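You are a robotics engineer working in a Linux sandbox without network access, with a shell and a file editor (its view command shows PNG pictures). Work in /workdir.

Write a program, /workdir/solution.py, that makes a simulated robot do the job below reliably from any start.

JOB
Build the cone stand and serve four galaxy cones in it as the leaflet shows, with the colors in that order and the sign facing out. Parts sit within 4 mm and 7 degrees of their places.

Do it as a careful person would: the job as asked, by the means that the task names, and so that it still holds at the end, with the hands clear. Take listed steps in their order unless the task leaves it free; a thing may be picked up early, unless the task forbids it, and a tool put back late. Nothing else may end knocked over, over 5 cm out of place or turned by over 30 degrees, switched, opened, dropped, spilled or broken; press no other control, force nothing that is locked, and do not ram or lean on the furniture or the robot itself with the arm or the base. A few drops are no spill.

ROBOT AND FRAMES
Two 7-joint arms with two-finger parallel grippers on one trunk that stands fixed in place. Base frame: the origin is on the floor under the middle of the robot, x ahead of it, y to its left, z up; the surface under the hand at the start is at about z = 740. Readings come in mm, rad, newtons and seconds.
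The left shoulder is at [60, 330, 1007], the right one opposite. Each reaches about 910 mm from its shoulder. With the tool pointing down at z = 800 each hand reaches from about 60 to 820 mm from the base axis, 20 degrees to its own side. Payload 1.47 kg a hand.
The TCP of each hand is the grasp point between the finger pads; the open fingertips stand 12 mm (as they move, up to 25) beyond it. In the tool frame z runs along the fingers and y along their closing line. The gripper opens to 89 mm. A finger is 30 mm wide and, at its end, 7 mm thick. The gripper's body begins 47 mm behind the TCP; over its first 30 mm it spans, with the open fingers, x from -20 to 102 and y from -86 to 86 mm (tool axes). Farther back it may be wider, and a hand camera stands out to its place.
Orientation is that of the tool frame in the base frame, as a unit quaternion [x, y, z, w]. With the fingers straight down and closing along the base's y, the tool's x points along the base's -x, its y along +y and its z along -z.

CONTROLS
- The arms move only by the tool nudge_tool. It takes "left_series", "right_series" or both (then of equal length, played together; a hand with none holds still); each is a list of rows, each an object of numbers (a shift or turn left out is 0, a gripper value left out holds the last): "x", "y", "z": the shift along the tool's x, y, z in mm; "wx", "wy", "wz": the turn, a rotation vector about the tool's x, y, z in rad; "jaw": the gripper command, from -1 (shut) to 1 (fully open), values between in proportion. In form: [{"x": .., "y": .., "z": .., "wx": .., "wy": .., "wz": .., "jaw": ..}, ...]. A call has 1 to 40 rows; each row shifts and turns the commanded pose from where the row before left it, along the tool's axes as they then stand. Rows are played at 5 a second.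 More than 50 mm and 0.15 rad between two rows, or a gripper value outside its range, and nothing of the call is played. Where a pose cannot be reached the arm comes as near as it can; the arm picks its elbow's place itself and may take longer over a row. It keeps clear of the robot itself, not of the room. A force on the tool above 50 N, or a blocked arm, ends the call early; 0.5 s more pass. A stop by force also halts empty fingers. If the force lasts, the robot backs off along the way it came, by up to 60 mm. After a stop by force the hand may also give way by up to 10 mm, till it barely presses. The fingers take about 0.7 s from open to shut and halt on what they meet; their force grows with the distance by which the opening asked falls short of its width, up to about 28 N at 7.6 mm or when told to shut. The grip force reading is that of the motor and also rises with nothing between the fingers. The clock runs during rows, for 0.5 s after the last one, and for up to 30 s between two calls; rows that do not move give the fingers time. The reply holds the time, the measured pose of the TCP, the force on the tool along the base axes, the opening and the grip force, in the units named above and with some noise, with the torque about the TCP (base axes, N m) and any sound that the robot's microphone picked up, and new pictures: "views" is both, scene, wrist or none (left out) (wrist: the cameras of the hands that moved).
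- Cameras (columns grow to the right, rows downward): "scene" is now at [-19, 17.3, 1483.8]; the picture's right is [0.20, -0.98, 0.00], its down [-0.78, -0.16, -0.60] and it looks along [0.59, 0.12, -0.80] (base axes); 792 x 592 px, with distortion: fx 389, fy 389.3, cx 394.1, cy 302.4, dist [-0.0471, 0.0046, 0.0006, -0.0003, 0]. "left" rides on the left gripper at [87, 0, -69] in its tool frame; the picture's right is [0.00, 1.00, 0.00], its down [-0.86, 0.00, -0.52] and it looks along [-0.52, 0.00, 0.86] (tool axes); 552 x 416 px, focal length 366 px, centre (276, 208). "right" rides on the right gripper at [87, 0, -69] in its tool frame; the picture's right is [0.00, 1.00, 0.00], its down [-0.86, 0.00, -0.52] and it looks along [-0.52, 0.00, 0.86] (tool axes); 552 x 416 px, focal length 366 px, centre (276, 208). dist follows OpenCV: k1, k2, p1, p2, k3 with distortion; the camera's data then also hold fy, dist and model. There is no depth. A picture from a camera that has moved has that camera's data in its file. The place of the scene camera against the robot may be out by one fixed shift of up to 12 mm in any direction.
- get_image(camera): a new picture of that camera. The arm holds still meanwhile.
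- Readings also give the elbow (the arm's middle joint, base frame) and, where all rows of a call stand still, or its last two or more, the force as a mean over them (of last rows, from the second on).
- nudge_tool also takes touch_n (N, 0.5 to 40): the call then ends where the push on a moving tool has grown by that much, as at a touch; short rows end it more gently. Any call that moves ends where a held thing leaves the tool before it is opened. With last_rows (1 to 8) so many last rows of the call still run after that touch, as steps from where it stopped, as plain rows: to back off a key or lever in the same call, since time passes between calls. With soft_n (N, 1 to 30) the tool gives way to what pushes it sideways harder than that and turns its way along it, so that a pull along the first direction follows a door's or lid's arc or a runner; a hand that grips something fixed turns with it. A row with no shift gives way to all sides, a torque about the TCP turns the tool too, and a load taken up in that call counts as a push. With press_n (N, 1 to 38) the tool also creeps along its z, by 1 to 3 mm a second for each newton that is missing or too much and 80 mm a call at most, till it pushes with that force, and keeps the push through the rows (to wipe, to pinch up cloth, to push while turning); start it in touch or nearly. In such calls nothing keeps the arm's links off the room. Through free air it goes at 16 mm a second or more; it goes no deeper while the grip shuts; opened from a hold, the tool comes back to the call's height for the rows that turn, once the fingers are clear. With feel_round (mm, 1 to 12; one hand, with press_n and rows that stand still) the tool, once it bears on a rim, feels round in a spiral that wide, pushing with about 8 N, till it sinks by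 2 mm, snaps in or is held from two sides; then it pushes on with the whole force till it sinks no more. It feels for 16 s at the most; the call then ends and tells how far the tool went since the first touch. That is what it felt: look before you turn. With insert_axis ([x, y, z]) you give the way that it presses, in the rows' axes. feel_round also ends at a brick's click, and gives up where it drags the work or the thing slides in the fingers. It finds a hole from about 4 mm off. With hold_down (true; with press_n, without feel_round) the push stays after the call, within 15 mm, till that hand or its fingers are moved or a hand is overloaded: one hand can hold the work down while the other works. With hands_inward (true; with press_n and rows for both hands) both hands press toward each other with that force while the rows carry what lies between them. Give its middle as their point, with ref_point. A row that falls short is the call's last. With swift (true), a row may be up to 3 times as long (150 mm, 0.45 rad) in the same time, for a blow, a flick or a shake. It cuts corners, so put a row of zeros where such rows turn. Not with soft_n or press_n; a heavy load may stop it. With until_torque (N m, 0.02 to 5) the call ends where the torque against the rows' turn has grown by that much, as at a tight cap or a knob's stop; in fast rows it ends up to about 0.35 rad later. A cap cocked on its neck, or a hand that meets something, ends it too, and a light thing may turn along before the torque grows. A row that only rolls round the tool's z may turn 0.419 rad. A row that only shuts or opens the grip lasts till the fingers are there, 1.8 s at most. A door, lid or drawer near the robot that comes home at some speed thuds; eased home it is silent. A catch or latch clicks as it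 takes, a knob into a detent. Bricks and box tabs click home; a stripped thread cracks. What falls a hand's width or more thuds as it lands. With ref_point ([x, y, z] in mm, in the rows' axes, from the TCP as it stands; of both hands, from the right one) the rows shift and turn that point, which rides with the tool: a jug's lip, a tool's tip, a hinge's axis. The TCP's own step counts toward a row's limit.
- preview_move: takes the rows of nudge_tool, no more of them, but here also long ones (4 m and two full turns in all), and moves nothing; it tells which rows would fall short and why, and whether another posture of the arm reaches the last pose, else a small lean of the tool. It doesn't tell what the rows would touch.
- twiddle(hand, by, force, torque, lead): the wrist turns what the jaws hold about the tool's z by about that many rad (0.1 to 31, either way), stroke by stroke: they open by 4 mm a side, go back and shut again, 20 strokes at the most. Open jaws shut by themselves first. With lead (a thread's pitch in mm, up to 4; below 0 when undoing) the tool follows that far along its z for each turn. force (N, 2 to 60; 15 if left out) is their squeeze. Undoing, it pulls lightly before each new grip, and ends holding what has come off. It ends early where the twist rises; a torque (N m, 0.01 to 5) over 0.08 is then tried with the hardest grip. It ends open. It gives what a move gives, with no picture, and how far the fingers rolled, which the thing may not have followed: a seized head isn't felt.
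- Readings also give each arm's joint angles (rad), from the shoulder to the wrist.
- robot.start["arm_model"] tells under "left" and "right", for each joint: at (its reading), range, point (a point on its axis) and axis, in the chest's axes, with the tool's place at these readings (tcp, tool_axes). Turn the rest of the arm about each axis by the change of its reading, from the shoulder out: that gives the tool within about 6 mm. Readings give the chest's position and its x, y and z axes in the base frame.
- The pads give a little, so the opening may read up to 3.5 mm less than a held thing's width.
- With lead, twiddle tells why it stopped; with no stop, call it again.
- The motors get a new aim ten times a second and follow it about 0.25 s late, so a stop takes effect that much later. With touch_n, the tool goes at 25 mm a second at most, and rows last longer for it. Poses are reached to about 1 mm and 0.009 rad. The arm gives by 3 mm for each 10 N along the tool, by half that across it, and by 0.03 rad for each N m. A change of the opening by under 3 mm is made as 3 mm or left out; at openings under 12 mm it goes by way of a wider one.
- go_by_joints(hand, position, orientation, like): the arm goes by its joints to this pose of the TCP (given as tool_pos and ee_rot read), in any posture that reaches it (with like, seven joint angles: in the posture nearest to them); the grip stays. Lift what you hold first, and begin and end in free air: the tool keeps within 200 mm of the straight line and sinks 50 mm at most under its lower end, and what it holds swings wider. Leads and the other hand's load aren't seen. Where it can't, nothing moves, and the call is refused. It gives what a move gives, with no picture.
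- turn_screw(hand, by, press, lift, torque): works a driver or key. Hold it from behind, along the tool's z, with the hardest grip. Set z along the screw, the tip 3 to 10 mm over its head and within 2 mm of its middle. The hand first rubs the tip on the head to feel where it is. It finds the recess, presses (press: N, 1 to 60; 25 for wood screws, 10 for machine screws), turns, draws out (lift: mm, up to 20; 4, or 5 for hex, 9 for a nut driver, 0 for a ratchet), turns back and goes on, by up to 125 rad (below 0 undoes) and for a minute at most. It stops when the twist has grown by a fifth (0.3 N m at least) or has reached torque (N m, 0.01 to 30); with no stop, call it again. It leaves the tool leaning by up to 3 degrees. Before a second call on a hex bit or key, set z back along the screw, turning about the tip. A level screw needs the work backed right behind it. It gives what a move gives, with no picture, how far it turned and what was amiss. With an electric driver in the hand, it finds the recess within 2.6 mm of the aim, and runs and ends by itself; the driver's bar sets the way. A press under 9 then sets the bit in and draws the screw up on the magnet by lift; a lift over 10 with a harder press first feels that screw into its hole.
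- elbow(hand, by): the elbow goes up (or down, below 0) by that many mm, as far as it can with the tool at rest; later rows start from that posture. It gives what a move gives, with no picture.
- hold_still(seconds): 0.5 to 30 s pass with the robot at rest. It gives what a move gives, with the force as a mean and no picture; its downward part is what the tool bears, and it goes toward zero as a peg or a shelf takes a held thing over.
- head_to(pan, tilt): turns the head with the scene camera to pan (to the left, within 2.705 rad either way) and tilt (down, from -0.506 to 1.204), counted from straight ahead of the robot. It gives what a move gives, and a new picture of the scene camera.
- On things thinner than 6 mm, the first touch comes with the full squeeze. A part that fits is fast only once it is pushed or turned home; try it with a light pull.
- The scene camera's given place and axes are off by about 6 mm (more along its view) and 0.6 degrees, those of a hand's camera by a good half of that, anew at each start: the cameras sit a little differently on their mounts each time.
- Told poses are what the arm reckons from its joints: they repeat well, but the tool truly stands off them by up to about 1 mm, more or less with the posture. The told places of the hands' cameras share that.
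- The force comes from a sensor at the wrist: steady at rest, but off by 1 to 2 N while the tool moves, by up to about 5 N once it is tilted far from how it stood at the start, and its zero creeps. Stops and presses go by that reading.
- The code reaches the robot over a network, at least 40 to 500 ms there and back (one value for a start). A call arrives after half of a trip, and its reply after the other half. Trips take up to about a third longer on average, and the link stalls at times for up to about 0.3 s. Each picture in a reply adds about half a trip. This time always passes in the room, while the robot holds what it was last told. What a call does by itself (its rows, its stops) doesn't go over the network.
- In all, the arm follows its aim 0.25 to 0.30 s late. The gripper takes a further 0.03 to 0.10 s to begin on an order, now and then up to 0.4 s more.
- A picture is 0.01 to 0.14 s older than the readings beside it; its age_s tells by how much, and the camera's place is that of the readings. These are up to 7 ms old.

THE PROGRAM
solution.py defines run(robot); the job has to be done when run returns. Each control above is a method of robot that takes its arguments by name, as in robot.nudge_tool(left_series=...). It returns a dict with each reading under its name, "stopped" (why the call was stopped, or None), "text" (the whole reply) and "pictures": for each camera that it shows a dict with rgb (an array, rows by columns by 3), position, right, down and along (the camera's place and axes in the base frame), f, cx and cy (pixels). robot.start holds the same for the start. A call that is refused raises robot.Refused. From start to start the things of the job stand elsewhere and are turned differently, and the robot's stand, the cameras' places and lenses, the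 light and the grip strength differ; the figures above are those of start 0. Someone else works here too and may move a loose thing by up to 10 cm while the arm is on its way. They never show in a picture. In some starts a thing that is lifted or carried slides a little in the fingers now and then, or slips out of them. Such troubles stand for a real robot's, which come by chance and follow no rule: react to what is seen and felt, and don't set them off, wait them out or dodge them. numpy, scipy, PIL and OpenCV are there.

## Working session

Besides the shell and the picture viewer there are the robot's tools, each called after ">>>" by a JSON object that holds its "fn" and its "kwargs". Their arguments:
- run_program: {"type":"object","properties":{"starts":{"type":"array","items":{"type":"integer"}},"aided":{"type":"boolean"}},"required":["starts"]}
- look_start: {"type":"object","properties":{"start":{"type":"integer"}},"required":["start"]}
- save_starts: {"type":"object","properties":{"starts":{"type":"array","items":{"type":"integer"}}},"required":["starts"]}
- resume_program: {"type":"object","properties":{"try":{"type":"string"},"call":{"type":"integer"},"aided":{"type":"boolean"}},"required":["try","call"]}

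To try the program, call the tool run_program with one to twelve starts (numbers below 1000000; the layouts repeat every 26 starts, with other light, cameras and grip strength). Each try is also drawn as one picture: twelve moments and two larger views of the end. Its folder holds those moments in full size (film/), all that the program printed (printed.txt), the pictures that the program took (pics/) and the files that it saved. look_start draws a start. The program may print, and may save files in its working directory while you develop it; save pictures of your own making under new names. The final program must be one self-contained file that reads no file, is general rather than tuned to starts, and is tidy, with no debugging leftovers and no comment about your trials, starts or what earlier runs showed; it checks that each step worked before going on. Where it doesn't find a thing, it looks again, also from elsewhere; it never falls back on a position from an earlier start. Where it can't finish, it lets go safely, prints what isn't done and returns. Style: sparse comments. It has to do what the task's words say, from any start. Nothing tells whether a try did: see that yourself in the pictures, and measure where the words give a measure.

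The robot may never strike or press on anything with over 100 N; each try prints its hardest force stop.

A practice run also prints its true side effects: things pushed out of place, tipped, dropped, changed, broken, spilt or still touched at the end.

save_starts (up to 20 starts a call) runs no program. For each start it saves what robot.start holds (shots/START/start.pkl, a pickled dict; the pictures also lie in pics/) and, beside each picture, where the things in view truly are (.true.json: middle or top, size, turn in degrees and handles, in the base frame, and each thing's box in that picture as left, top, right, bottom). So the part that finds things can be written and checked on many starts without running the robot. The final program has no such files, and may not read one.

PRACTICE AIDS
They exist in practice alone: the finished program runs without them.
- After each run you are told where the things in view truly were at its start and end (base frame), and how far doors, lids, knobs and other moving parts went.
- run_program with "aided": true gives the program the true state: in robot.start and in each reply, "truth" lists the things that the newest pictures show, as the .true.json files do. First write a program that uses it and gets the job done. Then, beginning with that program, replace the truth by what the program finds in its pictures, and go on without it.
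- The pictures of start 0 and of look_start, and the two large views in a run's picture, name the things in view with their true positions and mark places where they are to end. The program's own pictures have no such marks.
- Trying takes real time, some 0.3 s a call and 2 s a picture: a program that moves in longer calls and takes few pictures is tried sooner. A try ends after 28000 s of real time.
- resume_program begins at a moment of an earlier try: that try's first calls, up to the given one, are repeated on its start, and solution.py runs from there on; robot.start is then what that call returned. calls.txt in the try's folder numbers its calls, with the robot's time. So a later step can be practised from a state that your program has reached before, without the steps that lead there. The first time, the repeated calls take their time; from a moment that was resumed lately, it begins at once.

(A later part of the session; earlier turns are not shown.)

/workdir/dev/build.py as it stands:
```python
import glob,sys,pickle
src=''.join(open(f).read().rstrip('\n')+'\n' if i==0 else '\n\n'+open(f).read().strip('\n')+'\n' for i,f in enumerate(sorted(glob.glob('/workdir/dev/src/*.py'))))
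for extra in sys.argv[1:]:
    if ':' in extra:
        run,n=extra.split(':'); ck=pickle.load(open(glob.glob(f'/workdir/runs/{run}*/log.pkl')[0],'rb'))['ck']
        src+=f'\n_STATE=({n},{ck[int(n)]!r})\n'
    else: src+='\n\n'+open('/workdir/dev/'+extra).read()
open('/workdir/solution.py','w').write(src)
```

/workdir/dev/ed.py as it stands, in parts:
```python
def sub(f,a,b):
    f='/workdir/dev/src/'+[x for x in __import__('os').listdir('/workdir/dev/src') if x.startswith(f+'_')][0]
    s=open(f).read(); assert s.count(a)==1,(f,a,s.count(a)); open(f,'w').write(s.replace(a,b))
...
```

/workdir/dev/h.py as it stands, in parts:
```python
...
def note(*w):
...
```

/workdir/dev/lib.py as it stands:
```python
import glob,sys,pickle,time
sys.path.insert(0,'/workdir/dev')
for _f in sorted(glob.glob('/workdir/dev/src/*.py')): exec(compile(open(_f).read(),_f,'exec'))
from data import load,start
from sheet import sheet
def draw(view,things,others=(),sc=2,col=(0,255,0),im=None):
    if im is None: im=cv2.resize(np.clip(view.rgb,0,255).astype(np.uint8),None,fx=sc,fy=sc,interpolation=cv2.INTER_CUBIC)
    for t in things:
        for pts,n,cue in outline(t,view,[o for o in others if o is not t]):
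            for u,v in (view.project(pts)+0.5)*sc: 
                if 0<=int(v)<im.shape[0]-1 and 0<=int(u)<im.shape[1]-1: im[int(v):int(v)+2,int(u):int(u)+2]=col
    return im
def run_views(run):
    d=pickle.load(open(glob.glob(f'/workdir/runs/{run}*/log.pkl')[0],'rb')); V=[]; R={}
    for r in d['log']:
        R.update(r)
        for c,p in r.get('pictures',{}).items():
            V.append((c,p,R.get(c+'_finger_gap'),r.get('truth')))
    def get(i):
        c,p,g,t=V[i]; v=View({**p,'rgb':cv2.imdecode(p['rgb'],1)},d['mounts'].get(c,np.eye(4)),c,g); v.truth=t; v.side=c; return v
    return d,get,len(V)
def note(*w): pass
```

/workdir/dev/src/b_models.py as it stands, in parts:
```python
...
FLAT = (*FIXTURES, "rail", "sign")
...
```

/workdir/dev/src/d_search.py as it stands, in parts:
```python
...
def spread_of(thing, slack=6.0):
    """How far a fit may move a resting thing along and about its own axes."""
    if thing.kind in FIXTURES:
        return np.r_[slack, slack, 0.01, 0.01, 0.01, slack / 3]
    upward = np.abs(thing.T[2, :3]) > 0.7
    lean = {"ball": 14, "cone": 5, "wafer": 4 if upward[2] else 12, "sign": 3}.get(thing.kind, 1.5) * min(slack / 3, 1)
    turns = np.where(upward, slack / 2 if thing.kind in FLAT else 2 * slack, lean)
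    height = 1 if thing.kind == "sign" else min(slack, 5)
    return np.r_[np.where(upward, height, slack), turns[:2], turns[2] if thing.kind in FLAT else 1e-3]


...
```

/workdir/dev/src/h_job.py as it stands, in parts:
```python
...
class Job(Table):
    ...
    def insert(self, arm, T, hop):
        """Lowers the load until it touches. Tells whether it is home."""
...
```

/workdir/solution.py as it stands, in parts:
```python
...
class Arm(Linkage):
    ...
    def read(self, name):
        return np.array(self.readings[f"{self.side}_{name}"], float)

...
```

```bash
cd /workdir/dev; export OMP_NUM_THREADS=1 OPENBLAS_NUM_THREADS=1; cp -r src src_bak10; cat > e1.py <<'E'
import sys; sys.path.insert(0,'/workdir/dev'); from ed import *
sub('d','''    lean = {"ball": 14, "cone": 5, "wafer": 4 if upward[2] else 12, "sign": 3}.get(thing.kind, 1.5) * min(slack / 3, 1)
    turns = np.where(upward, slack / 2 if thing.kind in FLAT else 2 * slack, lean)
''','''    lean = {"ball": 14, "cone": 5, "wafer": 4 if upward[2] else 12, "sign": 3}.get(thing.kind, 1.5)
    turns = np.where(upward, slack / 2 if thing.kind in FLAT else 2 * slack, lean if slack > 2 else min(lean / 2, 2.5))
''')
E
python3 e1.py; cat ed.py; cat src/f_grips.py
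```

```text
def sub(f,a,b):
    f='/workdir/dev/src/'+[x for x in __import__('os').listdir('/workdir/dev/src') if x.startswith(f+'_')][0]
    s=open(f).read(); assert s.count(a)==1,(f,a,s.count(a)); open(f,'w').write(s.replace(a,b))
def span(f,a,z,b):
    """replace from a up to (not including) z"""
    f='/workdir/dev/src/'+[x for x in __import__('os').listdir('/workdir/dev/src') if x.startswith(f+'_')][0]
    s=open(f).read(); assert s.count(a)==1,(f,a,s.count(a)); i=s.index(a); j=s.index(z,i+1) if z else len(s); open(f,'w').write(s[:i]+b+s[j:])
# ---------------------------------------------------------------- grips

LEAST_PLAY, HOVER = 6.0, 24.0
LOOKS = (100.0, 45.0)
# By how much the fingers pinch the things that the full squeeze would break.
PINCH = {"cone": 4.2, "wafer": 2.5}
# How far a part goes into its seat.
DEPTH = {"sign": 10, "pillar": 9, "rail": 9, "cone": 86, "ball": 9, "wafer": 26}


def pinches(contacts, pitches, depths, best_pitch, offsets=(0,), sides=(np.eye(4),), skews=(0,)):
    """Poses of the fingertips in a thing's frame, with their costs. The fingers come down its z axis, pitched about
    their closing line, and pass a contact (x, z, cost) by a depth."""
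    slants = [(turn("x", skew) @ turn("y", -pitch) @ turn("x", 180), abs(pitch - best_pitch) / 30 + abs(skew) / 11)
              for skew in skews for pitch in pitches]
    return [(side @ shift(x, 0, z) @ slant @ shift(offset, 0, depth),
             cost + extra + (depths[0] - depth) / 5 + abs(offset) / 8) for side, (x, z, cost), (slant, extra), depth, offset
            in itertools.product(sides, contacts, slants, depths, offsets)]


class Grips:
    """The ways to hold a kind of thing: the tool's pose in the thing's frame, the width held and a cost. Slight grips
    serve only to bring a thing nearer. spins are the turns that leave the thing as it is, and play is how much wider
    the fingers open to take it."""

    def __init__(self, kind, play, spin, firm, slight=()):
        thing, rows = Thing(kind, np.eye(4)), []
        skin = np.vstack([solid.skin(1.5) for solid in thing.model.solids])
        for i, (tip, cost) in enumerate([*firm, *slight]):
            x, y, z = carry(inverse(tip), skin).T
            held = np.flatnonzero((np.abs(x) < 15) & (np.abs(z + 20) < 18.5))
            if len(held) < 3:
                continue
            ends = held[[y[held].argmin(), y[held].argmax()]]
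            width = np.ptp(y[ends])
            T = tip @ shift(0, y[ends].mean(), -fingertip(width))
            if i >= len(firm) and kind not in FLAT:
                # Pads that end short of the thickest place may squeeze the thing out.
                cost += (180 - angle(*skin[ends, :2])) / 4
            if cost < 32 and thing.gap(carry(T, hand_skin(width + 5))).min() > 0:
                rows.append((T, width, cost, i < len(firm)))
        self.T, self.width, self.cost, self.firm = map(np.array, zip(*rows))
        self.play, self.spins = play, turn("z", np.arange(0, 360, spin))


def by_faces(sides):
    return pinches([(0, 15, 0), (-26, 15, 1), (26, 15, 1)], range(-60, 61, 15), (21, 15, 9), 0, sides=sides)


GRIPS = {
    "sign": Grips("sign", 42, 360, by_faces(turn("z", [0, 180])),
                  by_faces(turn("z", [0, 180]) @ turn("x", 180))
                  + pinches([(28, 0, 3)], (0, -10, -20, -30), (2, 0, -2, -4, -6), -15,
                            sides=(turn("x", [[90], [-90]]) @ turn("z", [0, 180])).reshape(-1, 4, 4))),
    "pillar": Grips("pillar", 20, 10, pinches([(0, 27, 0)], range(-60, 91, 15), (21, 16, 11, 6), 0),
                    pinches([(0, 27, 3), (0, 0, 3)], range(30, 151, 15), (7, 3, -1, -5), 90, (0, -9, 9))),
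    "rail": Grips("rail", 16, 180, pinches([(0, 0, 0)], range(-30, 31, 15), (9, 2), 0),
                  pinches([(x, 0, abs(x) / 30) for x in range(-136, 137, 34)], range(-45, 46, 15), (9, 2, -2, -6), 0,
                          skews=(0, -8, 8))),
    "cone": Grips("cone", 14, 5, pinches([(0, 53, 0)], range(-135, 136, 15), (16, 11, 6), 0),
                  pinches([(0, z, 4) for z in range(54, -22, -15)], [*range(-150, -59, 10), *range(60, 151, 10)],
                          (5, 2, -1, -4), 0, (0, -9, 9), skews=(0, -11, 11))),
    "ball": Grips("ball", 16, 5, pinches([(0, -11, 0)], range(-60, 91, 10), (7,), 20, (0, 9)),
                  pinches([(0, -8, 3)], range(35, 61, 5), (4, 1, -2), 20, (0, 6, 11))
                  + pinches([(0, -8, 0)], range(100, 281, 10), (7,), 0)),
    "wafer": Grips("wafer", 18, 5, pinches([(0, 25, 0)], range(-60, 91, 15), (20, 15, 10, 3.5), 0),
                   pinches([(0, z, 3) for z in (40, 30, 15, 0)], range(30, 151, 15), (3.5, 0, -4, -9, -14), 90)),
    "cone board": Grips("cone board", 20, 360, pinches([(0, 65, 0), (-74, 65, 1), (74, 65, 1)], (-20, 0, 20), (11,), 0,
                                                       sides=turn("z", [0, 180]))),
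}


def takings(part):
    """The turns under which a grip can be taken, and how far each moves the part before it is held: rods have two
    ends, and the sign tips in its holder."""
    spins = GRIPS[part.kind].spins
    if part.kind in TWO_ENDED:
        spins = np.concatenate([spins, turn("x", 180) @ spins])
    if part.kind == "sign" and part.axis[2] > 0.94:
        leans = np.arange(-22, 23, 2)
        return shift(z=-22) @ turn("x", leans) @ shift(z=22), 48 * np.abs(np.sin(np.radians(leans)))
    return spins, np.zeros(len(spins))


def laid(kind):
    """The poses in which a thing may be let go over the origin, with their costs. A cone tips over from its tip, and
    the sign can stand on an end."""
    tilts = {"cone": [(78.3, 0), (62, 15), (45, 30)], "pillar": [(0, 0), (90, 0)], "wafer": [(90, 0), (0, 15)],
             "ball": [(0, 0), (42, 2), (110, 6)], "sign": [(0, 0), (90, 1), (-90, 1)]}
    ways = [(turn("z", azimuth) @ turn("y", tilt), cost) for tilt, cost in tilts.get(kind, [(0, 0)])
            for azimuth in range(0, 360, 45 if tilt or kind in FLAT else 360)]
    return [(moved(T, UP * (TABLE - carry(T, MODELS[kind].skin)[:, 2].min())), cost) for T, cost in ways]


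def strain(arm, T):
    """A cost for stretching the arm to each pose."""
    spare = arm.spare(T)
    return np.where((spare > 0) & (T[..., 2, 2] < 0.1), 6 / (2 + np.abs(spare) / 4), np.inf)


def cramp(room):
    """A cost for having so little room round the hand."""
    return np.where(room > 0.7, np.maximum(10 - room, 0) ** 2 / 14, np.inf)


def over_table(poses, gaps):
    """How far the hand stays above the table, for rows of poses with one opening to a row."""
    corners = np.swapaxes(hand_skin(gaps)[:, HAND_CORNERS], 1, 2)
    return (poses[..., 2, :3] @ corners - SKIN_MARGIN[HAND_CORNERS]).min(-1) + poses[..., 2, 3] - TABLE


def awkwardness(arm, poses, widths, play, things, rise=0.0):
    """A cost for having the hand at each pose, coming or going along its fingers, and holding its width at that
    rise above it. Infinite where that can't be done."""
    widths = np.broadcast_to(widths, len(poses))
    cost = np.maximum(strain(arm, poses), strain(arm, moved(poses, UP * rise)))
    room = np.where(cost < np.inf, np.minimum(over_table(poses[:, None], widths + play)[:, 0], 10), 0)
    checks = ([(widths + play, back, 0) for back in (0, 20, *LOOKS)]
              + [(widths, 0, up) for up in (0, *np.arange(rise, 10, -35))])
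    for gaps, back, up in checks:
        live = room > 0.7
        if live.any():
            at = moved(poses[live], UP * up) @ shift(z=-back)
            room[live] = np.minimum(room[live], hand_room(at, gaps[live], things, 10))
    cost += cramp(room)
    T = poses[cost < np.inf]
    if len(T):
        q, reached = arm.solve(np.concatenate([T, T @ shift(z=-LOOKS[0]), moved(T, UP * max(rise, 20))]))
        links = np.where(reached, arm.room(q, things), 0).reshape(3, -1).min(0)
        ease = np.maximum(15 - links, 0) / 5 + 0.12 * (q[:len(T), [2, 4, 6]] ** 2).sum(1)
        cost[cost < np.inf] += np.where(links > 0, ease, np.inf)
    return cost


def putting(arm, kind, goal, hold, width, things, rise):
    """The tool's poses that put a held thing at a goal, best first, and their costs."""
    spins = GRIPS[kind].spins
    poses = goal @ spins[::1 + len(spins) // 37] @ hold
    cost = awkwardness(arm, poses, width, 8, things, rise)
    order = np.argsort(cost)[:np.sum(cost < np.inf)]
    return poses[order], cost[order]


def way_out(arm, T, part, width, things):
    """Two poses that take a gripped part from where it rests up into free air, or None."""
    upright = abs(part.axis[2]) > 0.94
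    if upright:
        firsts = [part.axis * np.sign(part.axis[2]) * (DEPTH[part.kind] + 6)]
    else:
        firsts = [UP * 12] + [d for length in (15, 30, 50) for d in ring(length, 4, 12)]
    inward = unit((arm.shoulder - T[:3, 3]) * [1, 1, 0])
    points = carry(part.T, part.model.shell)
    least = np.minimum(clearance(points, things), 3) - 1.2
    for first, second in itertools.product(firsts, (UP * 50, UP * 50 + inward * 15, UP * 45 + inward * 40)):
        offsets = np.vstack([np.linspace(0 * first, first, 8)[1:], np.linspace(first, first + second, 14)[1:]])
        poses = moved(T, offsets)
        if (arm.spare(poses).min() > -1 and (clearance(points + offsets[7 * upright:, None], things) > least).all()
                and hand_room(poses, width, things).min() > 0.3):
            return poses[[6, -1]]
    return None


Taking = collections.namedtuple("Taking", "cost arm part hold width spin play")


def best_taking(arms, part, things, seat=None, limit=np.inf):
    """A good way to take a part and, if a seat is given, to put it there. None if there is none below the limit."""
    grips, (spins, sway), best = GRIPS[part.kind], takings(part), None
    plays = LEAST_PLAY + 2 * sway
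    usable = grips.firm | (seat is None)
    holds, widths = grips.T[usable], grips.width[usable]
    poses = part.T @ spins @ holds[:, None]
    low = cramp(np.vstack([over_table(poses[i:i + 300], widths[i:i + 300] + LEAST_PLAY)
                           for i in range(0, len(poses), 300)]))
    for arm in sorted(arms, key=lambda arm: np.linalg.norm(arm.shoulder - part.p)):
        own = grips.cost[usable, None] + np.maximum(sway / 1.7, 1.6 * sway - 15) + arm.doubts(poses)
        bounds, seating = own + low + strain(arm, poses), {}
        order = np.argsort(bounds, axis=None)[:min(np.sum(bounds < np.inf), 12000)]
        for batch in np.split(order, range(150, len(order), 150)):
            grip, spin = np.unravel_index(batch[bounds.flat[batch] < limit - 2.5], bounds.shape)
            if not len(grip):
                break
            cost = own[grip, spin] + awkwardness(arm, poses[grip, spin], widths[grip], plays[spin], things)
            for _ in range(30):
                i = cost.argmin()
                g, held = grip[i], part.at(part.T @ spins[spin[i]])
                if cost[i] >= limit:
                    break
                if seat is not None and g not in seating:
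                    ways = putting(arm, part.kind, seat, holds[g], widths[g], things, DEPTH[part.kind] + HOVER)
                    seating[g] = ways[1].min(initial=np.inf)
                total = cost[i] + seating.get(g, 0)
                if total >= limit:
                    cost[grip == g] = np.inf
                elif way_out(arm, held.T @ holds[g], held, widths[g], things) is not None:
                    best, limit = Taking(total, arm, part, holds[g], widths[g], spins[spin[i]], plays[spin[i]]), total
                cost[i] = np.inf
    return best


Shove = collections.namedtuple("Shove", "cost arm start way length pressed")


def shoves(arm, part, things, top):
    """Ways to move a part to more room with shut fingers: from behind or, if it is flat, pressing on it."""
    points = carry(part.T, part.model.skin)
    low, high = points[:, 2].min(), points[:, 2].max()
    points = points[::1 + len(points) // 300]
    least = np.minimum(clearance(points, things), 3) - 2
    on_board = any(thing.gap(points).min() < 3 for thing in things if thing.kind.endswith("board"))
    leans = np.vstack([[0, 0], grid(range(0, 360, 45), (25, 45, 60, 75))])
    slants = (turn("z", leans[:, :1]) @ turn("y", leans[:, 1:]) @ turn("z", -leans[:, :1])
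              @ turn("z", range(0, 360, 90)) @ turn("x", 180)).reshape(-1, 4, 4)
    tips = moved(slants, np.abs(slants[:, 2, :2]) @ [[0, 0, 15.5], [0, 0, 7]]) @ shift(z=-fingertip(0))

    def unease(by):
        footprint = (points + by) * [1, 1, 0] + UP * (TABLE + 4)
        room = min(thing.gap(footprint).min() for thing in things)
        brink = np.minimum(footprint - top.min(0), top.max(0) - footprint)[:, :2].min()
        return (np.maximum([35 - room, 80 - brink, np.linalg.norm(part.p + by - arm.shoulder) - 740], 0) / [2, 3, 8]).sum()

    for azimuth, pressed in itertools.product(range(0, 360, 15), (False, True)[:1 + (part.kind in FLAT and high < low + 35)]):
        middle = shift(*part.p[:2]) @ turn("z", azimuth)
        way, local, gap = middle[:3, 0], carry(inverse(middle), points), 0 if pressed else 10
        clear = (clearance(points + np.arange(5, 161, 5)[:, None, None] * way, things) > least).all(1)
        farthest = 5 * np.cumprod(clear).sum()
        if farthest < 20:
            continue
        spots = [(0, 0, high + 3)] if pressed else [
            (local[np.abs(local[:, 1] - aside) < 16, 0].min() - 21, aside, z)
            for aside in (0, *np.percentile(local[:, 1], [20, 80])) for z in (low + 2.5, (low + high) / 2)]
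        poses = np.concatenate([middle @ shift(*spot) @ tips for spot in spots])
        cost = np.repeat([20 * on_board if pressed else abs(aside) / 6 + (z - low) / 5 for _, aside, z in spots], len(tips))
        cost = cost + 6 * poses[:, 2, 2] + awkwardness(arm, poses, 0, 0, [*things, part])
        for length in range(10 - gap, farthest + 1, 10):
            poses, cost = poses[cost < np.inf], cost[cost < np.inf]
            if not len(poses):
                break
            there = cost + awkwardness(arm, moved(poses, (length + gap) * way), 0, 0, things)
            cost[there == np.inf] = np.inf
            if length >= 20 and there.min() < np.inf:
                yield Shove(there.min() + length / 30 + unease(length * way), arm, poses[there.argmin()], way,
                            length + gap, pressed)


def viewpoints(arm, target, things, reach, count, tilts=(0, 20, 40)):
    """Tool poses from which the camera sees a thing well, as unlike each other as may be."""
    ways = grid(np.arange(0, 360, 45), tilts, np.arange(0, 360, 45))
    cameras = (pose(p=target.p) @ turn("z", ways[:, 0]) @ turn("y", -ways[:, 1]) @ turn("x", 180)
               @ turn("z", ways[:, 2]) @ shift(0, 0.08 * reach, -reach))
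    T = cameras @ inverse(CAMERA)
    cost = awkwardness(arm, T, OPEN, 0, things) + ways[:, 1] / 40
    points, others = carry(target.T, target.model.core[:16]), [thing for thing in things if thing is not target]
    good = np.flatnonzero(cost < 4)
    if not len(good):
        return []
    T, eyes = T[good], cameras[good, :3, 3]
    rays = points[:, None] + unit(eyes[:, None] - points)[:, :, None] * np.arange(12, 150, 5.0)[:, None]
    cost, chosen = cost[good] + 8 * (clearance(rays, others, 2.0) < 0).any(2).mean(1), []
    if target.kind == "sign":
        cost += 8 * unit(eyes - target.p) @ target.T[:3, 1]
    if target.kind in ("pillar", "wafer"):
        cost -= 6 * np.sin(np.radians(angle(eyes - target.p, target.axis)))
    for _ in range(count):
        unlike = [np.minimum(angle(T[:, :3, 0], other[:3, 0]) / 35, 2.5) * (target.kind == "base")
                  + np.minimum(angle((other @ CAMERA)[:3, 3] - target.p, eyes - target.p), 35) / 10 for other in chosen]
        chosen.append(T[(cost - np.min(unlike or [0], 0)).argmin()])
    return chosen
```

```bash
cd /workdir/dev; cat > final.py <<'E'
"""builds the clean solution.py: src without note() calls"""
import ast,glob,sys,re
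src=''.join(open(f).read().rstrip('\n')+'\n' if i==0 else '\n\n'+open(f).read().strip('\n')+'\n' for i,f in enumerate(sorted(glob.glob('/workdir/dev/src/*.py'))))
drop=set()
for n in ast.walk(ast.parse(src)):
    if isinstance(n,ast.Expr) and isinstance(n.value,ast.Call) and getattr(n.value.func,'id','')=='note': drop|=set(range(n.lineno,n.end_lineno+1))
    if isinstance(n,ast.FunctionDef) and n.name=='note': drop|=set(range(n.lineno,n.end_lineno+3))
out=''.join(l for i,l in enumerate(src.splitlines(True),1) if i not in drop)
ast.parse(out); assert 'note' not in out
open(sys.argv[1] if len(sys.argv)>1 else '/workdir/solution.py','w').write(out)
print(len(out.splitlines()),'lines; longest',max(map(len,out.splitlines())))
E
python3 final.py /tmp/clean.py; python3 build.py h.py
```

```text
2013 lines; longest 126
```

>>> {"fn": "run_program", "kwargs": {"starts": [260,261,262,264,265], "aided": true}}

```text
start 260: the program ran to its end; ended at 1637 s after 898 calls; force stops 0; side effects: none; picture: runs/045_start260/film.png
truly, at the start (base frame, mm): cone stand base middle [510.0, 30.0, 749.0], turned 19.0 degrees; galaxy sign middle [797.0, -215.0, 772.0], turned -90.0 degrees; stand pillar middle [591.0, -194.0, 791.0], turned 63.0 degrees; stand pillar middle [399.0, -235.0, 782.0], turned 17.0 degrees; holed rail middle [624.0, 402.0, 764.0], turned -3.0 degrees; waffle cone middle [474.0, 281.0, 754.0], turned -79.0 degrees; blue ice cream ball middle [505.0, -295.0, 766.0], turned -135.0 degrees; wafer roll middle [616.0, -248.0, 783.0], turned -90.0 degrees; waffle cone middle [408.0, 513.0, 754.0], turned 51.0 degrees; pink ice cream ball middle [469.0, -156.0, 765.0], turned 16.0 degrees; wafer roll middle [652.0, -248.0, 783.0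], turned -90.0 degrees; waffle cone middle [871.0, 409.0, 754.0], turned -155.0 degrees; black ice cream ball middle [736.0, -160.0, 771.0], turned 50.0 degrees; wafer roll middle [688.0, -248.0, 783.0], turned -90.0 degrees; waffle cone middle [560.0, 187.0, 754.0], turned 95.0 degrees; purple ice cream ball middle [912.0, -196.0, 762.0], turned 155.0 degrees
truly, at the end (base frame, mm): cone stand base middle [510.0, 31.0, 749.0], turned 19.0 degrees; galaxy sign middle [524.0, -9.0, 774.0], turned 19.0 degrees; stand pillar middle [645.0, 92.0, 791.0], turned -121.0 degrees; stand pillar middle [365.0, -4.0, 791.0], turned 46.0 degrees; holed rail middle [505.0, 43.0, 828.0], turned 19.0 degrees; waffle cone middle [473.0, 33.0, 805.0], turned -102.0 degrees; blue ice cream ball middle [411.0, 11.0, 877.0], turned 30.0 degrees; wafer roll middle [412.0, 12.0, 912.0], turned -61.0 degrees; waffle cone middle [410.0, 10.0, 805.0], turned -146.0 degrees; pink ice cream ball middle [470.0, 33.0, 877.0], turned -166.0 degrees; wafer roll middle [470.0, 34.0, 912.0], turned -62.0 degrees; waffle cone middle [602.0, 77.0, 805.0], turned 74.0 degrees; black ice cream ball middle [535.0, 53.0, 877.0], turned 78.0 degrees; wafer roll middle [535.0, 52.0, 912.0], turned -56.0 degrees; waffle cone middle [537.0, 54.0, 805.0], turned -26.0 degrees; purple ice cream ball middle [604.0, 76.0, 877.0], turned -82.0 degrees
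the pillar is no longer in the right hand
the cone is no longer in the left hand
the cone is no longer in the left hand
The stand is built and the four cones are served.

start 261: the program ran to its end; ended at 1147 s after 774 calls; force stops 0; side effects: none; picture: runs/045_start261/film.png
truly, at the start (base frame, mm): cone stand base middle [545.0, 71.0, 749.0], turned 2.0 degrees; galaxy sign middle [797.0, -115.0, 772.0], turned -90.0 degrees; stand pillar middle [616.0, 189.0, 782.0], turned -87.0 degrees; stand pillar middle [350.0, -128.0, 782.0], turned -39.0 degrees; holed rail middle [623.0, 481.0, 764.0], turned -2.0 degrees; waffle cone middle [580.0, 335.0, 754.0], turned 179.0 degrees; blue ice cream ball middle [711.0, -70.0, 771.0], turned 153.0 degrees; wafer roll middle [616.0, -148.0, 783.0], turned -90.0 degrees; waffle cone middle [682.0, 232.0, 754.0], turned -4.0 degrees; pink ice cream ball middle [542.0, 245.0, 762.0], turned 168.0 degrees; wafer roll middle [652.0, -148.0, 783.0], turned -90.0 degrees; waffle cone middle [718.0, 342.0, 754.0], turned -157.0 degrees; black ice cream ball middle [682.0, -208.0, 762.0], turned -70.0 degrees; wafer roll middle [688.0, -148.0, 783.0], turned -90.0 degrees; waffle cone middle [885.0, 520.0, 754.0], turned 165.0 degrees; purple ice cream ball middle [596.0, -60.0, 771.0], turned 120.0 degrees
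truly, at the end (base frame, mm): cone stand base middle [545.0, 71.0, 749.0], turned 2.0 degrees; galaxy sign middle [547.0, 29.0, 774.0], turned 2.0 degrees; stand pillar middle [693.0, 90.0, 791.0], turned -95.0 degrees; stand pillar middle [397.0, 81.0, 791.0], turned -27.0 degrees; holed rail middle [545.0, 85.0, 828.0], turned 2.0 degrees; waffle cone middle [443.0, 83.0, 805.0], turned 160.0 degrees; blue ice cream ball middle [446.0, 83.0, 877.0], turned 80.0 degrees; wafer roll middle [446.0, 82.0, 912.0], turned -68.0 degrees; waffle cone middle [512.0, 83.0, 806.0], turned -43.0 degrees; pink ice cream ball middle [514.0, 80.0, 877.0], turned -129.0 degrees; wafer roll middle [516.0, 80.0, 912.0], turned -63.0 degrees; waffle cone middle [579.0, 86.0, 805.0], turned 126.0 degrees; black ice cream ball middle [581.0, 84.0, 877.0], turned -8.0 degrees; wafer roll middle [582.0, 83.0, 912.0], turned -59.0 degrees; waffle cone middle [646.0, 87.0, 805.0], turned -164.0 degrees; purple ice cream ball middle [644.0, 87.0, 877.0], turned 122.0 degrees
The stand is built and the four cones are served.

start 262: the program ran to its end; ended at 1173 s after 771 calls; force stops 0; side effects: none; picture: runs/045_start262/film.png
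truly, at the start (base frame, mm): cone stand base middle [544.0, 174.0, 749.0], turned 172.0 degrees; galaxy sign middle [797.0, -165.0, 772.0], turned -90.0 degrees; stand pillar middle [538.0, -259.0, 782.0], turned -51.0 degrees; stand pillar middle [602.0, -161.0, 788.0], turned 34.0 degrees; holed rail middle [651.0, 421.0, 764.0], turned 0.0 degrees; waffle cone middle [697.0, 595.0, 760.0], turned 172.0 degrees; blue ice cream ball middle [619.0, 30.0, 762.0], turned 84.0 degrees; wafer roll middle [616.0, -198.0, 783.0], turned -90.0 degrees; waffle cone middle [553.0, 602.0, 754.0], turned 126.0 degrees; pink ice cream ball middle [490.0, 41.0, 762.0], turned -1.0 degrees; wafer roll middle [652.0, -198.0, 783.0], turned -90.0 degrees; waffle cone middle [506.0, 344.0, 754.0], turned -92.0 degrees; black ice cream ball middle [676.0, -81.0, 771.0], turned 136.0 degrees; wafer roll middle [688.0, -198.0, 783.0], turned -90.0 degrees; waffle cone middle [802.0, 596.0, 754.0], turned 121.0 degrees; purple ice cream ball middle [676.0, -257.0, 762.0], turned 83.0 degrees
truly, at the end (base frame, mm): cone stand base middle [544.0, 174.0, 749.0], turned 172.0 degrees; galaxy sign middle [550.0, 216.0, 774.0], turned 172.0 degrees; stand pillar middle [395.0, 180.0, 791.0], turned 66.0 degrees; holed rail middle [542.0, 160.0, 828.0], turned -8.0 degrees; waffle cone middle [509.0, 165.0, 805.0], turned -169.0 degrees; blue ice cream ball middle [644.0, 145.0, 877.0], turned 66.0 degrees; wafer roll middle [644.0, 145.0, 912.0], turned -58.0 degrees; waffle cone middle [576.0, 155.0, 805.0], turned 154.0 degrees; pink ice cream ball middle [578.0, 153.0, 877.0], turned 41.0 degrees; wafer roll middle [578.0, 154.0, 912.0], turned -54.0 degrees; waffle cone middle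 [643.0, 146.0, 805.0], turned 140.0 degrees; black ice cream ball middle [512.0, 166.0, 877.0], turned -109.0 degrees; wafer roll middle [512.0, 167.0, 912.0], turned -48.0 degrees; waffle cone middle [441.0, 174.0, 805.0], turned 107.0 degrees; purple ice cream ball middle [439.0, 174.0, 877.0], turned 151.0 degrees; wafer roll middle [438.0, 174.0, 912.0], turned -48.0 degrees
the pillar didn't stay where it was put
The stand is built and the four cones are served.

start 264: the program ran to its end; ended at 1340 s after 818 calls; force stops 0; side effects: none; picture: runs/045_start264/film.png
truly, at the start (base frame, mm): cone stand base middle [464.0, 126.0, 749.0], turned 5.0 degrees; galaxy sign middle [797.0, -215.0, 772.0], turned -90.0 degrees; stand pillar middle [422.0, -116.0, 782.0], turned 63.0 degrees; stand pillar middle [678.0, -293.0, 782.0], turned -58.0 degrees; holed rail middle [651.0, 371.0, 764.0], turned 0.0 degrees; waffle cone middle [435.0, 402.0, 754.0], turned -148.0 degrees; blue ice cream ball middle [411.0, -224.0, 762.0], turned 168.0 degrees; wafer roll middle [616.0, -248.0, 783.0], turned -90.0 degrees; waffle cone middle [513.0, 256.0, 754.0], turned 117.0 degrees; pink ice cream ball middle [582.0, -157.0, 771.0], turned -57.0 degrees; wafer roll middle [652.0, -248.0, 783.0], turned -90.0 degrees; waffle cone middle [720.0, 536.0, 761.0], turned 170.0 degrees; black ice cream ball middle [923.0, -179.0, 762.0], turned 103.0 degrees; wafer roll middle [688.0, -248.0, 783.0], turned -90.0 degrees; waffle cone middle [877.0, 447.0, 754.0], turned 94.0 degrees; purple ice cream ball middle [448.0, -3.0, 762.0], turned -77.0 degrees
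truly, at the end (base frame, mm): cone stand base middle [464.0, 126.0, 749.0], turned 5.0 degrees; galaxy sign middle [468.0, 84.0, 774.0], turned 5.0 degrees; stand pillar middle [316.0, 128.0, 791.0], turned 98.0 degrees; stand pillar middle [611.0, 153.0, 791.0], turned -43.0 degrees; holed rail middle [464.0, 140.0, 828.0], turned 5.0 degrees; waffle cone middle [361.0, 130.0, 805.0], turned -171.0 degrees; blue ice cream ball middle [361.0, 130.0, 877.0], turned -122.0 degrees; wafer roll middle [361.0, 130.0, 912.0], turned -46.0 degrees; waffle cone middle [430.0, 136.0, 806.0], turned -45.0 degrees; pink ice cream ball middle [433.0, 135.0, 877.0], turned -71.0 degrees; wafer roll middle [436.0, 135.0, 912.0], turned -46.0 degrees; waffle cone middle [498.0, 143.0, 806.0], turned 3.0 degrees; black ice cream ball middle [500.0, 143.0, 877.0], turned 132.0 degrees; wafer roll middle [502.0, 142.0, 912.0], turned -61.0 degrees; waffle cone middle [565.0, 148.0, 805.0], turned 80.0 degrees; purple ice cream ball middle [564.0, 145.0, 877.0], turned -93.0 degrees
the black ball didn't stay where it was put
The stand is built and the four cones are served.

start 265: the program ran to its end; ended at 1333 s after 823 calls; force stops 0; side effects: none; picture: runs/045_start265/film.png
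truly, at the start (base frame, mm): cone stand base middle [450.0, 120.0, 749.0], turned -175.0 degrees; galaxy sign middle [797.0, -165.0, 772.0], turned -90.0 degrees; stand pillar middle [593.0, 5.0, 782.0], turned 86.0 degrees; stand pillar middle [494.0, -6.0, 782.0], turned -73.0 degrees; holed rail middle [651.0, 421.0, 764.0], turned 0.0 degrees; waffle cone middle [532.0, 595.0, 754.0], turned 114.0 degrees; blue ice cream ball middle [890.0, -202.0, 762.0], turned -159.0 degrees; wafer roll middle [616.0, -198.0, 783.0], turned -90.0 degrees; waffle cone middle [360.0, 377.0, 754.0], turned -79.0 degrees; pink ice cream ball middle [692.0, -264.0, 762.0], turned -7.0 degrees; wafer roll middle [652.0, -198.0, 783.0], turned -90.0 degrees; waffle cone middle [601.0, 323.0, 754.0], turned 16.0 degrees; black ice cream ball middle [721.0, -85.0, 771.0], turned 82.0 degrees; wafer roll middle [688.0, -198.0, 783.0], turned -90.0 degrees; waffle cone middle [745.0, 583.0, 754.0], turned 108.0 degrees; purple ice cream ball middle [638.0, -101.0, 771.0], turned -105.0 degrees
truly, at the end (base frame, mm): cone stand base middle [450.0, 120.0, 749.0], turned -175.0 degrees; galaxy sign middle [446.0, 162.0, 774.0], turned -175.0 degrees; stand pillar middle [305.0, 92.0, 791.0], turned 72.0 degrees; holed rail middle [452.0, 106.0, 828.0], turned 5.0 degrees; waffle cone middle [419.0, 102.0, 805.0], turned 139.0 degrees; blue ice cream ball middle [948.0, -123.0, 762.0], turned -159.0 degrees; wafer roll middle [616.0, -198.0, 783.0], turned -90.0 degrees; waffle cone middle [554.0, 114.0, 805.0], turned 145.0 degrees; pink ice cream ball middle [488.0, 111.0, 877.0], turned 7.0 degrees; wafer roll middle [652.0, -198.0, 783.0], turned -90.0 degrees; waffle cone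 middle [487.0, 110.0, 805.0], turned 51.0 degrees; black ice cream ball middle [420.0, 102.0, 877.0], turned 137.0 degrees; wafer roll middle [688.0, -198.0, 783.0], turned -90.0 degrees; waffle cone middle [351.0, 96.0, 805.0], turned 150.0 degrees; purple ice cream ball middle [352.0, 97.0, 877.0], turned -5.0 degrees; wafer roll middle [724.0, -198.0, 783.0], turned -88.0 degrees
the right hand fell short by 144 mm
the right hand fell short by 126 mm
the right hand fell short by 22 mm
the right hand fell short by 35 mm
the blue ball is no longer where it was
The job is not finished: too much has gone wrong.
Not in place: ball 1, wafer 1, wafer 2, wafer 3, wafer 4
```

```bash
cd /workdir/dev; export OMP_NUM_THREADS=1 OPENBLAS_NUM_THREADS=1; grep -n -i "blue\|trouble\|shove\|step" ../runs/045_start265/notes.txt | tail -90 | cut -c1-190
```

```text
20:[74 p21 121s] leaflet ['blue', 'pink', 'black', 'purple'] 0.52
21:[74 p21 121s] step 
31:[123 p30 220s] step 
41:[160 p37 264s] step 
51:[199 p44 320s] step 
62:[237 p51 369s] step 
72:[275 p58 421s] step 
82:[313 p65 473s] step 
92:[351 p72 527s] step 
101:[389 p79 582s] step 
111:[427 p86 642s] step 
113:[433 p86 655s] trouble the right hand fell short by 144 mm
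114:[433 p86 655s] step 
115:[448 p88 681s] trouble the right hand fell short by 126 mm
116:[448 p88 681s] step 
117:[453 p88 690s] trouble the right hand fell short by 22 mm
118:[453 p88 690s] step 
119:[465 p90 716s] trouble the right hand fell short by 35 mm
120:[465 p90 716s] step 
121:[476 p93 737s] step 
131:[513 p100 788s] step 
141:[550 p107 836s] step 
152:[587 p114 884s] step 
153:[587 p114 884s] plan blue ball@[889, -204, 762] 0 True 13.03 right 53.31
154:[594 p115 896s] renew blue ball [889.2, -203.2, 762.4] d[0.4, 0.5, 0.0] 1.4deg 0.76 err[-0.8, -1.2, 0.4] tilt1.8/0
155:[599 p116 901s] tumble blue ball [889.6, -202.8, 761.1] d[0.4, 0.4, -1.3] 3.5deg 0.26 err?
156:[599 p116 901s] renew blue ball [889.2, -203.2, 762.4] d[0.0, 0.0, -0.1] 0.0deg 0.23 err?
157:[599 p116 901s] trouble the blue ball is no longer where it was
158:[599 p116 901s] step 
162:[609 p119 918s] step 
163:[619 p122 939s] shove blue ball@[948, -124, 762]^[-0.05, -0.01, 1.0] 76.21 [0.3, 1.0, 0.0] 30 False
164:[628 p123 960s] step 
167:[638 p126 972s] step 
168:[648 p129 990s] shove blue ball@[948, -124, 762] 76.05 [0.3, 1.0, 0.0] 30 False
169:[657 p130 1012s] step 
173:[667 p133 1024s] step 
174:[681 p136 1051s] shove blue ball@[948, -125, 762]^[-0.02, -0.05, 1.0] 76.24 [0.3, 1.0, 0.0] 30 False
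175:[690 p137 1073s] step 
179:[700 p140 1087s] step 
180:[710 p143 1108s] shove blue ball@[948, -125, 762] 76.06 [0.3, 1.0, 0.0] 30 False
181:[719 p144 1130s] step 
184:[729 p147 1142s] step 
185:[740 p150 1163s] shove blue ball@[948, -124, 762]^[-0.03, -0.03, 1.0] 76.32 [0.3, 1.0, 0.0] 30 False
186:[749 p151 1185s] step 
190:[759 p154 1199s] step 
191:[769 p157 1222s] shove blue ball@[948, -125, 762]^[-0.02, -0.04, 1.0] 76.39 [0.3, 1.0, 0.0] 30 False
192:[778 p158 1244s] step 
195:[788 p161 1258s] step 
196:[802 p164 1281s] shove blue ball@[948, -124, 762]^[-0.01, -0.05, 1.0] 76.40 [0.3, 1.0, 0.0] 30 False
197:[811 p165 1304s] step 
201:[821 p168 1317s] step 
```

```bash
cd /workdir/dev; export OMP_NUM_THREADS=1 OPENBLAS_NUM_THREADS=1; sed -n 111,123p ../runs/045_start265/notes.txt | cut -c1-170; cat t_log.py; python3 t_log.py 045_start265 425 477 | cut -c1-230
```

```text
[427 p86 642s] step 
[427 p86 642s] plan purple ball@[638, -102, 771] 3 True 8.87 right 53.31
[433 p86 655s] trouble the right hand fell short by 144 mm
[433 p86 655s] step 
[448 p88 681s] trouble the right hand fell short by 126 mm
[448 p88 681s] step 
[453 p88 690s] trouble the right hand fell short by 22 mm
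[453 p88 690s] step 
[465 p90 716s] trouble the right hand fell short by 35 mm
[465 p90 716s] step 
[476 p93 737s] step 
[476 p93 737s] plan purple ball@[638, -102, 771] 3 True 9.22 right 53.31
[484 p94 752s] renew purple ball [637.7, -101.7, 771.3] d[-0.1, 0.5, 0.8] 1.2deg 0.88 err[-0.3, -0.7, 0.3] tilt1.8/0
from lib import *
d=pickle.load(open(glob.glob(f'/workdir/runs/{sys.argv[1]}*/log.pkl')[0],'rb')); a,b=map(int,sys.argv[2:4]); R={}
for r in d['log']:
    R.update(r)
    if a<=r['n']<=b:
        n,k=r['call']; side=[s for s in HANDS if s+'_series' in k or k.get('hand')==s or k.get('camera')==s]
        if not side or n=='get_image': print(r['n'],n); continue
        s=side[0]; rows=k.get(s+'_series',[])
        print(r['n'],n[:5],s[0],len(rows),f"{R['clock']:.1f}",np.round(R[s+'_tool_pos']).astype(int),'z',Rotation.from_quat(R[s+'_ee_rot']).as_matrix()[:,2].round(2),'q',np.round(R[s+'_joint angles'],1),'F',np.round(R[s+'_force']).astype(int),'g',R[s+'_finger_gap'],(r['stopped'] or '')[:60])
425 nudge r 8 641.0 [292  39 942] z [ 0.5   0.5  -0.71] q [ 0.  -0.4  0.8  2.5 -2.2 -0.2  2.4] F [2 0 0] g 58.1 
426 hold_still
427 get_image
428 nudge r 3 646.8 [292  39 942] z [ 0.5   0.5  -0.71] q [ 0.  -0.4  0.8  2.5 -2.2 -0.2  2.4] F [2 0 0] g 68.6 
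429 nudge r 19 650.9 [ 628  -45 1019] z [ 0.63  0.03 -0.78] q [-2.  -1.3  1.2  1.2 -1.6 -1.4  3.1] F [1 0 0] g 68.6 
430 elbow r 0 651.8 [ 628  -45 1019] z [ 0.63  0.03 -0.78] q [-2.  -1.3  1.2  1.2 -1.6 -1.4  3.1] F [ 1  0 -1] g 68.6 
431 nudge r 16 653.4 [ 629  -47 1016] z [ 0.62  0.03 -0.79] q [-2.  -1.3  1.2  1.2 -1.6 -1.4  3.1] F [1 0 0] g 68.6 
432 nudge r 16 654.1 [ 628  -49 1012] z [ 0.6   0.04 -0.8 ] q [-2.  -1.3  1.2  1.2 -1.6 -1.4  3.1] F [1 0 0] g 68.6 
433 nudge r 15 655.1 [ 628  -49 1008] z [ 0.59  0.03 -0.81] q [-2.  -1.3  1.2  1.2 -1.6 -1.4  3.1] F [ 1  0 -1] g 68.6 
434 nudge r 3 656.6 [ 628  -49 1008] z [ 0.59  0.03 -0.81] q [-2.  -1.3  1.2  1.2 -1.6 -1.4  3.1] F [ 1  0 -1] g 88.9 
435 nudge r 40 665.3 [ 629 -145 1144] z [ 0.65  0.27 -0.71] q [-2.1 -0.9  1.4  1.3 -1.7 -1.3  2.2] F [ 2  1 -1] g 88.9 
436 nudge r 4 666.7 [ 580  -96 1025] z [ 0.36  0.37 -0.86] q [-2.1 -0.9  1.6  1.4 -1.7 -1.4  2. ] F [1 0 0] g 88.9 
437 elbow r 0 668.3 [ 581  -97 1025] z [ 0.36  0.37 -0.86] q [-2.4 -0.5  2.5  1.4 -2.4 -1.   2.2] F [1 0 0] g 88.9 
438 hold_still
439 get_image
440 nudge r 11 672.4 [504   7 997] z [ 0.45  0.07 -0.89] q [-1.8 -0.7  2.1  1.3 -2.7 -1.   1.8] F [1 0 0] g 88.9 
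441 elbow r 0 673.5 [504   8 997] z [ 0.45  0.07 -0.89] q [-1.9 -0.6  2.4  1.3 -3.  -1.   2. ] F [1 0 0] g 88.9 
442 hold_still
443 get_image
444 nudge r 18 677.2 [592 -71 987] z [ 0.23  0.09 -0.97] q [-2.5 -1.1  2.2  0.4 -2.3 -1.5  2.5] F [1 0 0] g 88.9 
445 elbow r 0 678.1 [592 -71 987] z [ 0.23  0.09 -0.97] q [-2.5 -1.1  2.2  0.4 -2.3 -1.5  2.5] F [1 0 0] g 88.9 
446 nudge r 14 679.4 [594 -75 987] z [ 0.23  0.1  -0.97] q [-2.5 -1.1  2.   0.5 -2.1 -1.6  2.5] F [1 0 0] g 88.9 
447 nudge r 14 680.3 [597 -79 987] z [ 0.22  0.11 -0.97] q [-2.5 -1.1  1.8  0.5 -1.9 -1.6  2.5] F [ 1  0 -1] g 88.9 
448 nudge r 13 681.2 [598 -82 988] z [ 0.22  0.12 -0.97] q [-2.5 -1.1  1.8  0.5 -1.8 -1.6  2.5] F [0 0 0] g 88.9 
449 nudge r 24 686.4 [ 307 -627 1094] z [ 0.02 -0.02 -1.  ] q [-3.1 -0.6  1.5  1.5 -2.5 -1.6  2.6] F [0 0 0] g 88.9 
450 elbow r 0 687.3 [ 308 -627 1094] z [ 0.01 -0.02 -1.  ] q [-3.1 -0.6  1.5  1.5 -2.5 -1.7  2.6] F [0 0 0] g 88.9 
451 nudge r 6 688.5 [ 291 -629 1096] z [ 0.01 -0.02 -1.  ] q [-3.1 -0.6  1.5  1.5 -2.5 -1.7  2.6] F [ 0  0 -1] g 88.9 
452 nudge r 4 689.5 [ 283 -630 1096] z [ 0.01 -0.02 -1.  ] q [-3.1 -0.6  1.5  1.5 -2.5 -1.6  2.6] F [0 0 0] g 88.9 
453 nudge r 3 690.3 [ 279 -631 1096] z [ 0.01 -0.02 -1.  ] q [-3.1 -0.6  1.5  1.5 -2.5 -1.7  2.6] F [0 0 0] g 88.9 
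454 nudge r 3 691.7 [ 279 -631 1096] z [ 0.01 -0.02 -1.  ] q [-3.1 -0.6  1.5  1.5 -2.5 -1.7  2.6] F [0 0 0] g 88.9 
455 nudge r 33 699.0 [ 232 -583 1025] z [ 0.37 -0.37 -0.86] q [-1.9 -0.6  0.4  2.4 -2.4 -1.   2.1] F [ 1  0 -1] g 88.9 
456 hold_still
457 get_image
458 nudge r 17 704.2 [ 335 -506  995] z [ 0.06 -0.45 -0.89] q [-2.  -1.   1.   2.3 -2.4 -1.1  1.7] F [ 0  0 -1] g 88.9 
459 elbow r 0 705.5 [ 336 -507  996] z [ 0.07 -0.45 -0.89] q [-1.7 -0.6  1.   2.2 -2.9 -0.9  2.2] F [ 0  0 -1] g 88.9 
460 hold_still
461 get_image
462 nudge r 33 713.2 [ 113 -736 1032] z [ 0.1  -0.33 -0.94] q [-3.1 -0.2  1.4  1.9 -2.8 -1.   3.1] F [0 0 0] g 88.9 
463 nudge r 8 714.4 [ 123 -723 1022] z [ 0.19 -0.27 -0.95] q [-3.1 -0.1  1.4  1.9 -2.8 -1.   3.1] F [0 0 0] g 88.9 
464 nudge r 6 715.4 [ 129 -715 1017] z [ 0.24 -0.24 -0.94] q [-3.  -0.1  1.4  1.9 -2.7 -1.   3. ] F [0 0 0] g 88.9 
465 nudge r 5 716.4 [ 134 -708 1014] z [ 0.28 -0.21 -0.94] q [-3.1 -0.   1.4  1.9 -2.7 -1.1  3.1] F [ 0  0 -1] g 88.9 
466 nudge r 3 717.8 [ 134 -708 1014] z [ 0.28 -0.21 -0.94] q [-3.1 -0.   1.4  1.9 -2.7 -1.1  3.1] F [ 0  0 -1] g 88.9 
467 nudge r 20 722.5 [ 134 -641 1025] z [-0.   -0.52 -0.86] q [-2.6 -0.9  0.7  2.4 -2.3 -1.   2.5] F [0 0 0] g 88.9 
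468 hold_still
469 get_image
470 nudge r 24 729.1 [   8 -662  995] z [ 0.28 -0.37 -0.89] q [-1.3 -0.9 -0.6  2.7 -0.1  0.9  0.8] F [ 1  0 -1] g 88.9 
471 elbow r 0 730.4 [   8 -662  996] z [ 0.28 -0.37 -0.89] q [-1.7 -0.7 -0.2  2.7  0.3  0.9  0.4] F [1 0 0] g 88.9 
472 hold_still
473 get_image
474 nudge r 17 735.8 [ 262 -660  994] z [-0.27 -0.36 -0.89] q [-1.2 -0.4  0.4  2.4 -0.4  1.  -0. ] F [ 0  0 -1] g 88.9 
475 hold_still
476 get_image
477 nudge r 3 741.5 [ 262 -660  994] z [-0.27 -0.36 -0.89] q [-1.2 -0.4  0.4  2.4 -0.4  1.  -0. ] F [ 0  0 -1] g 68.6 
```

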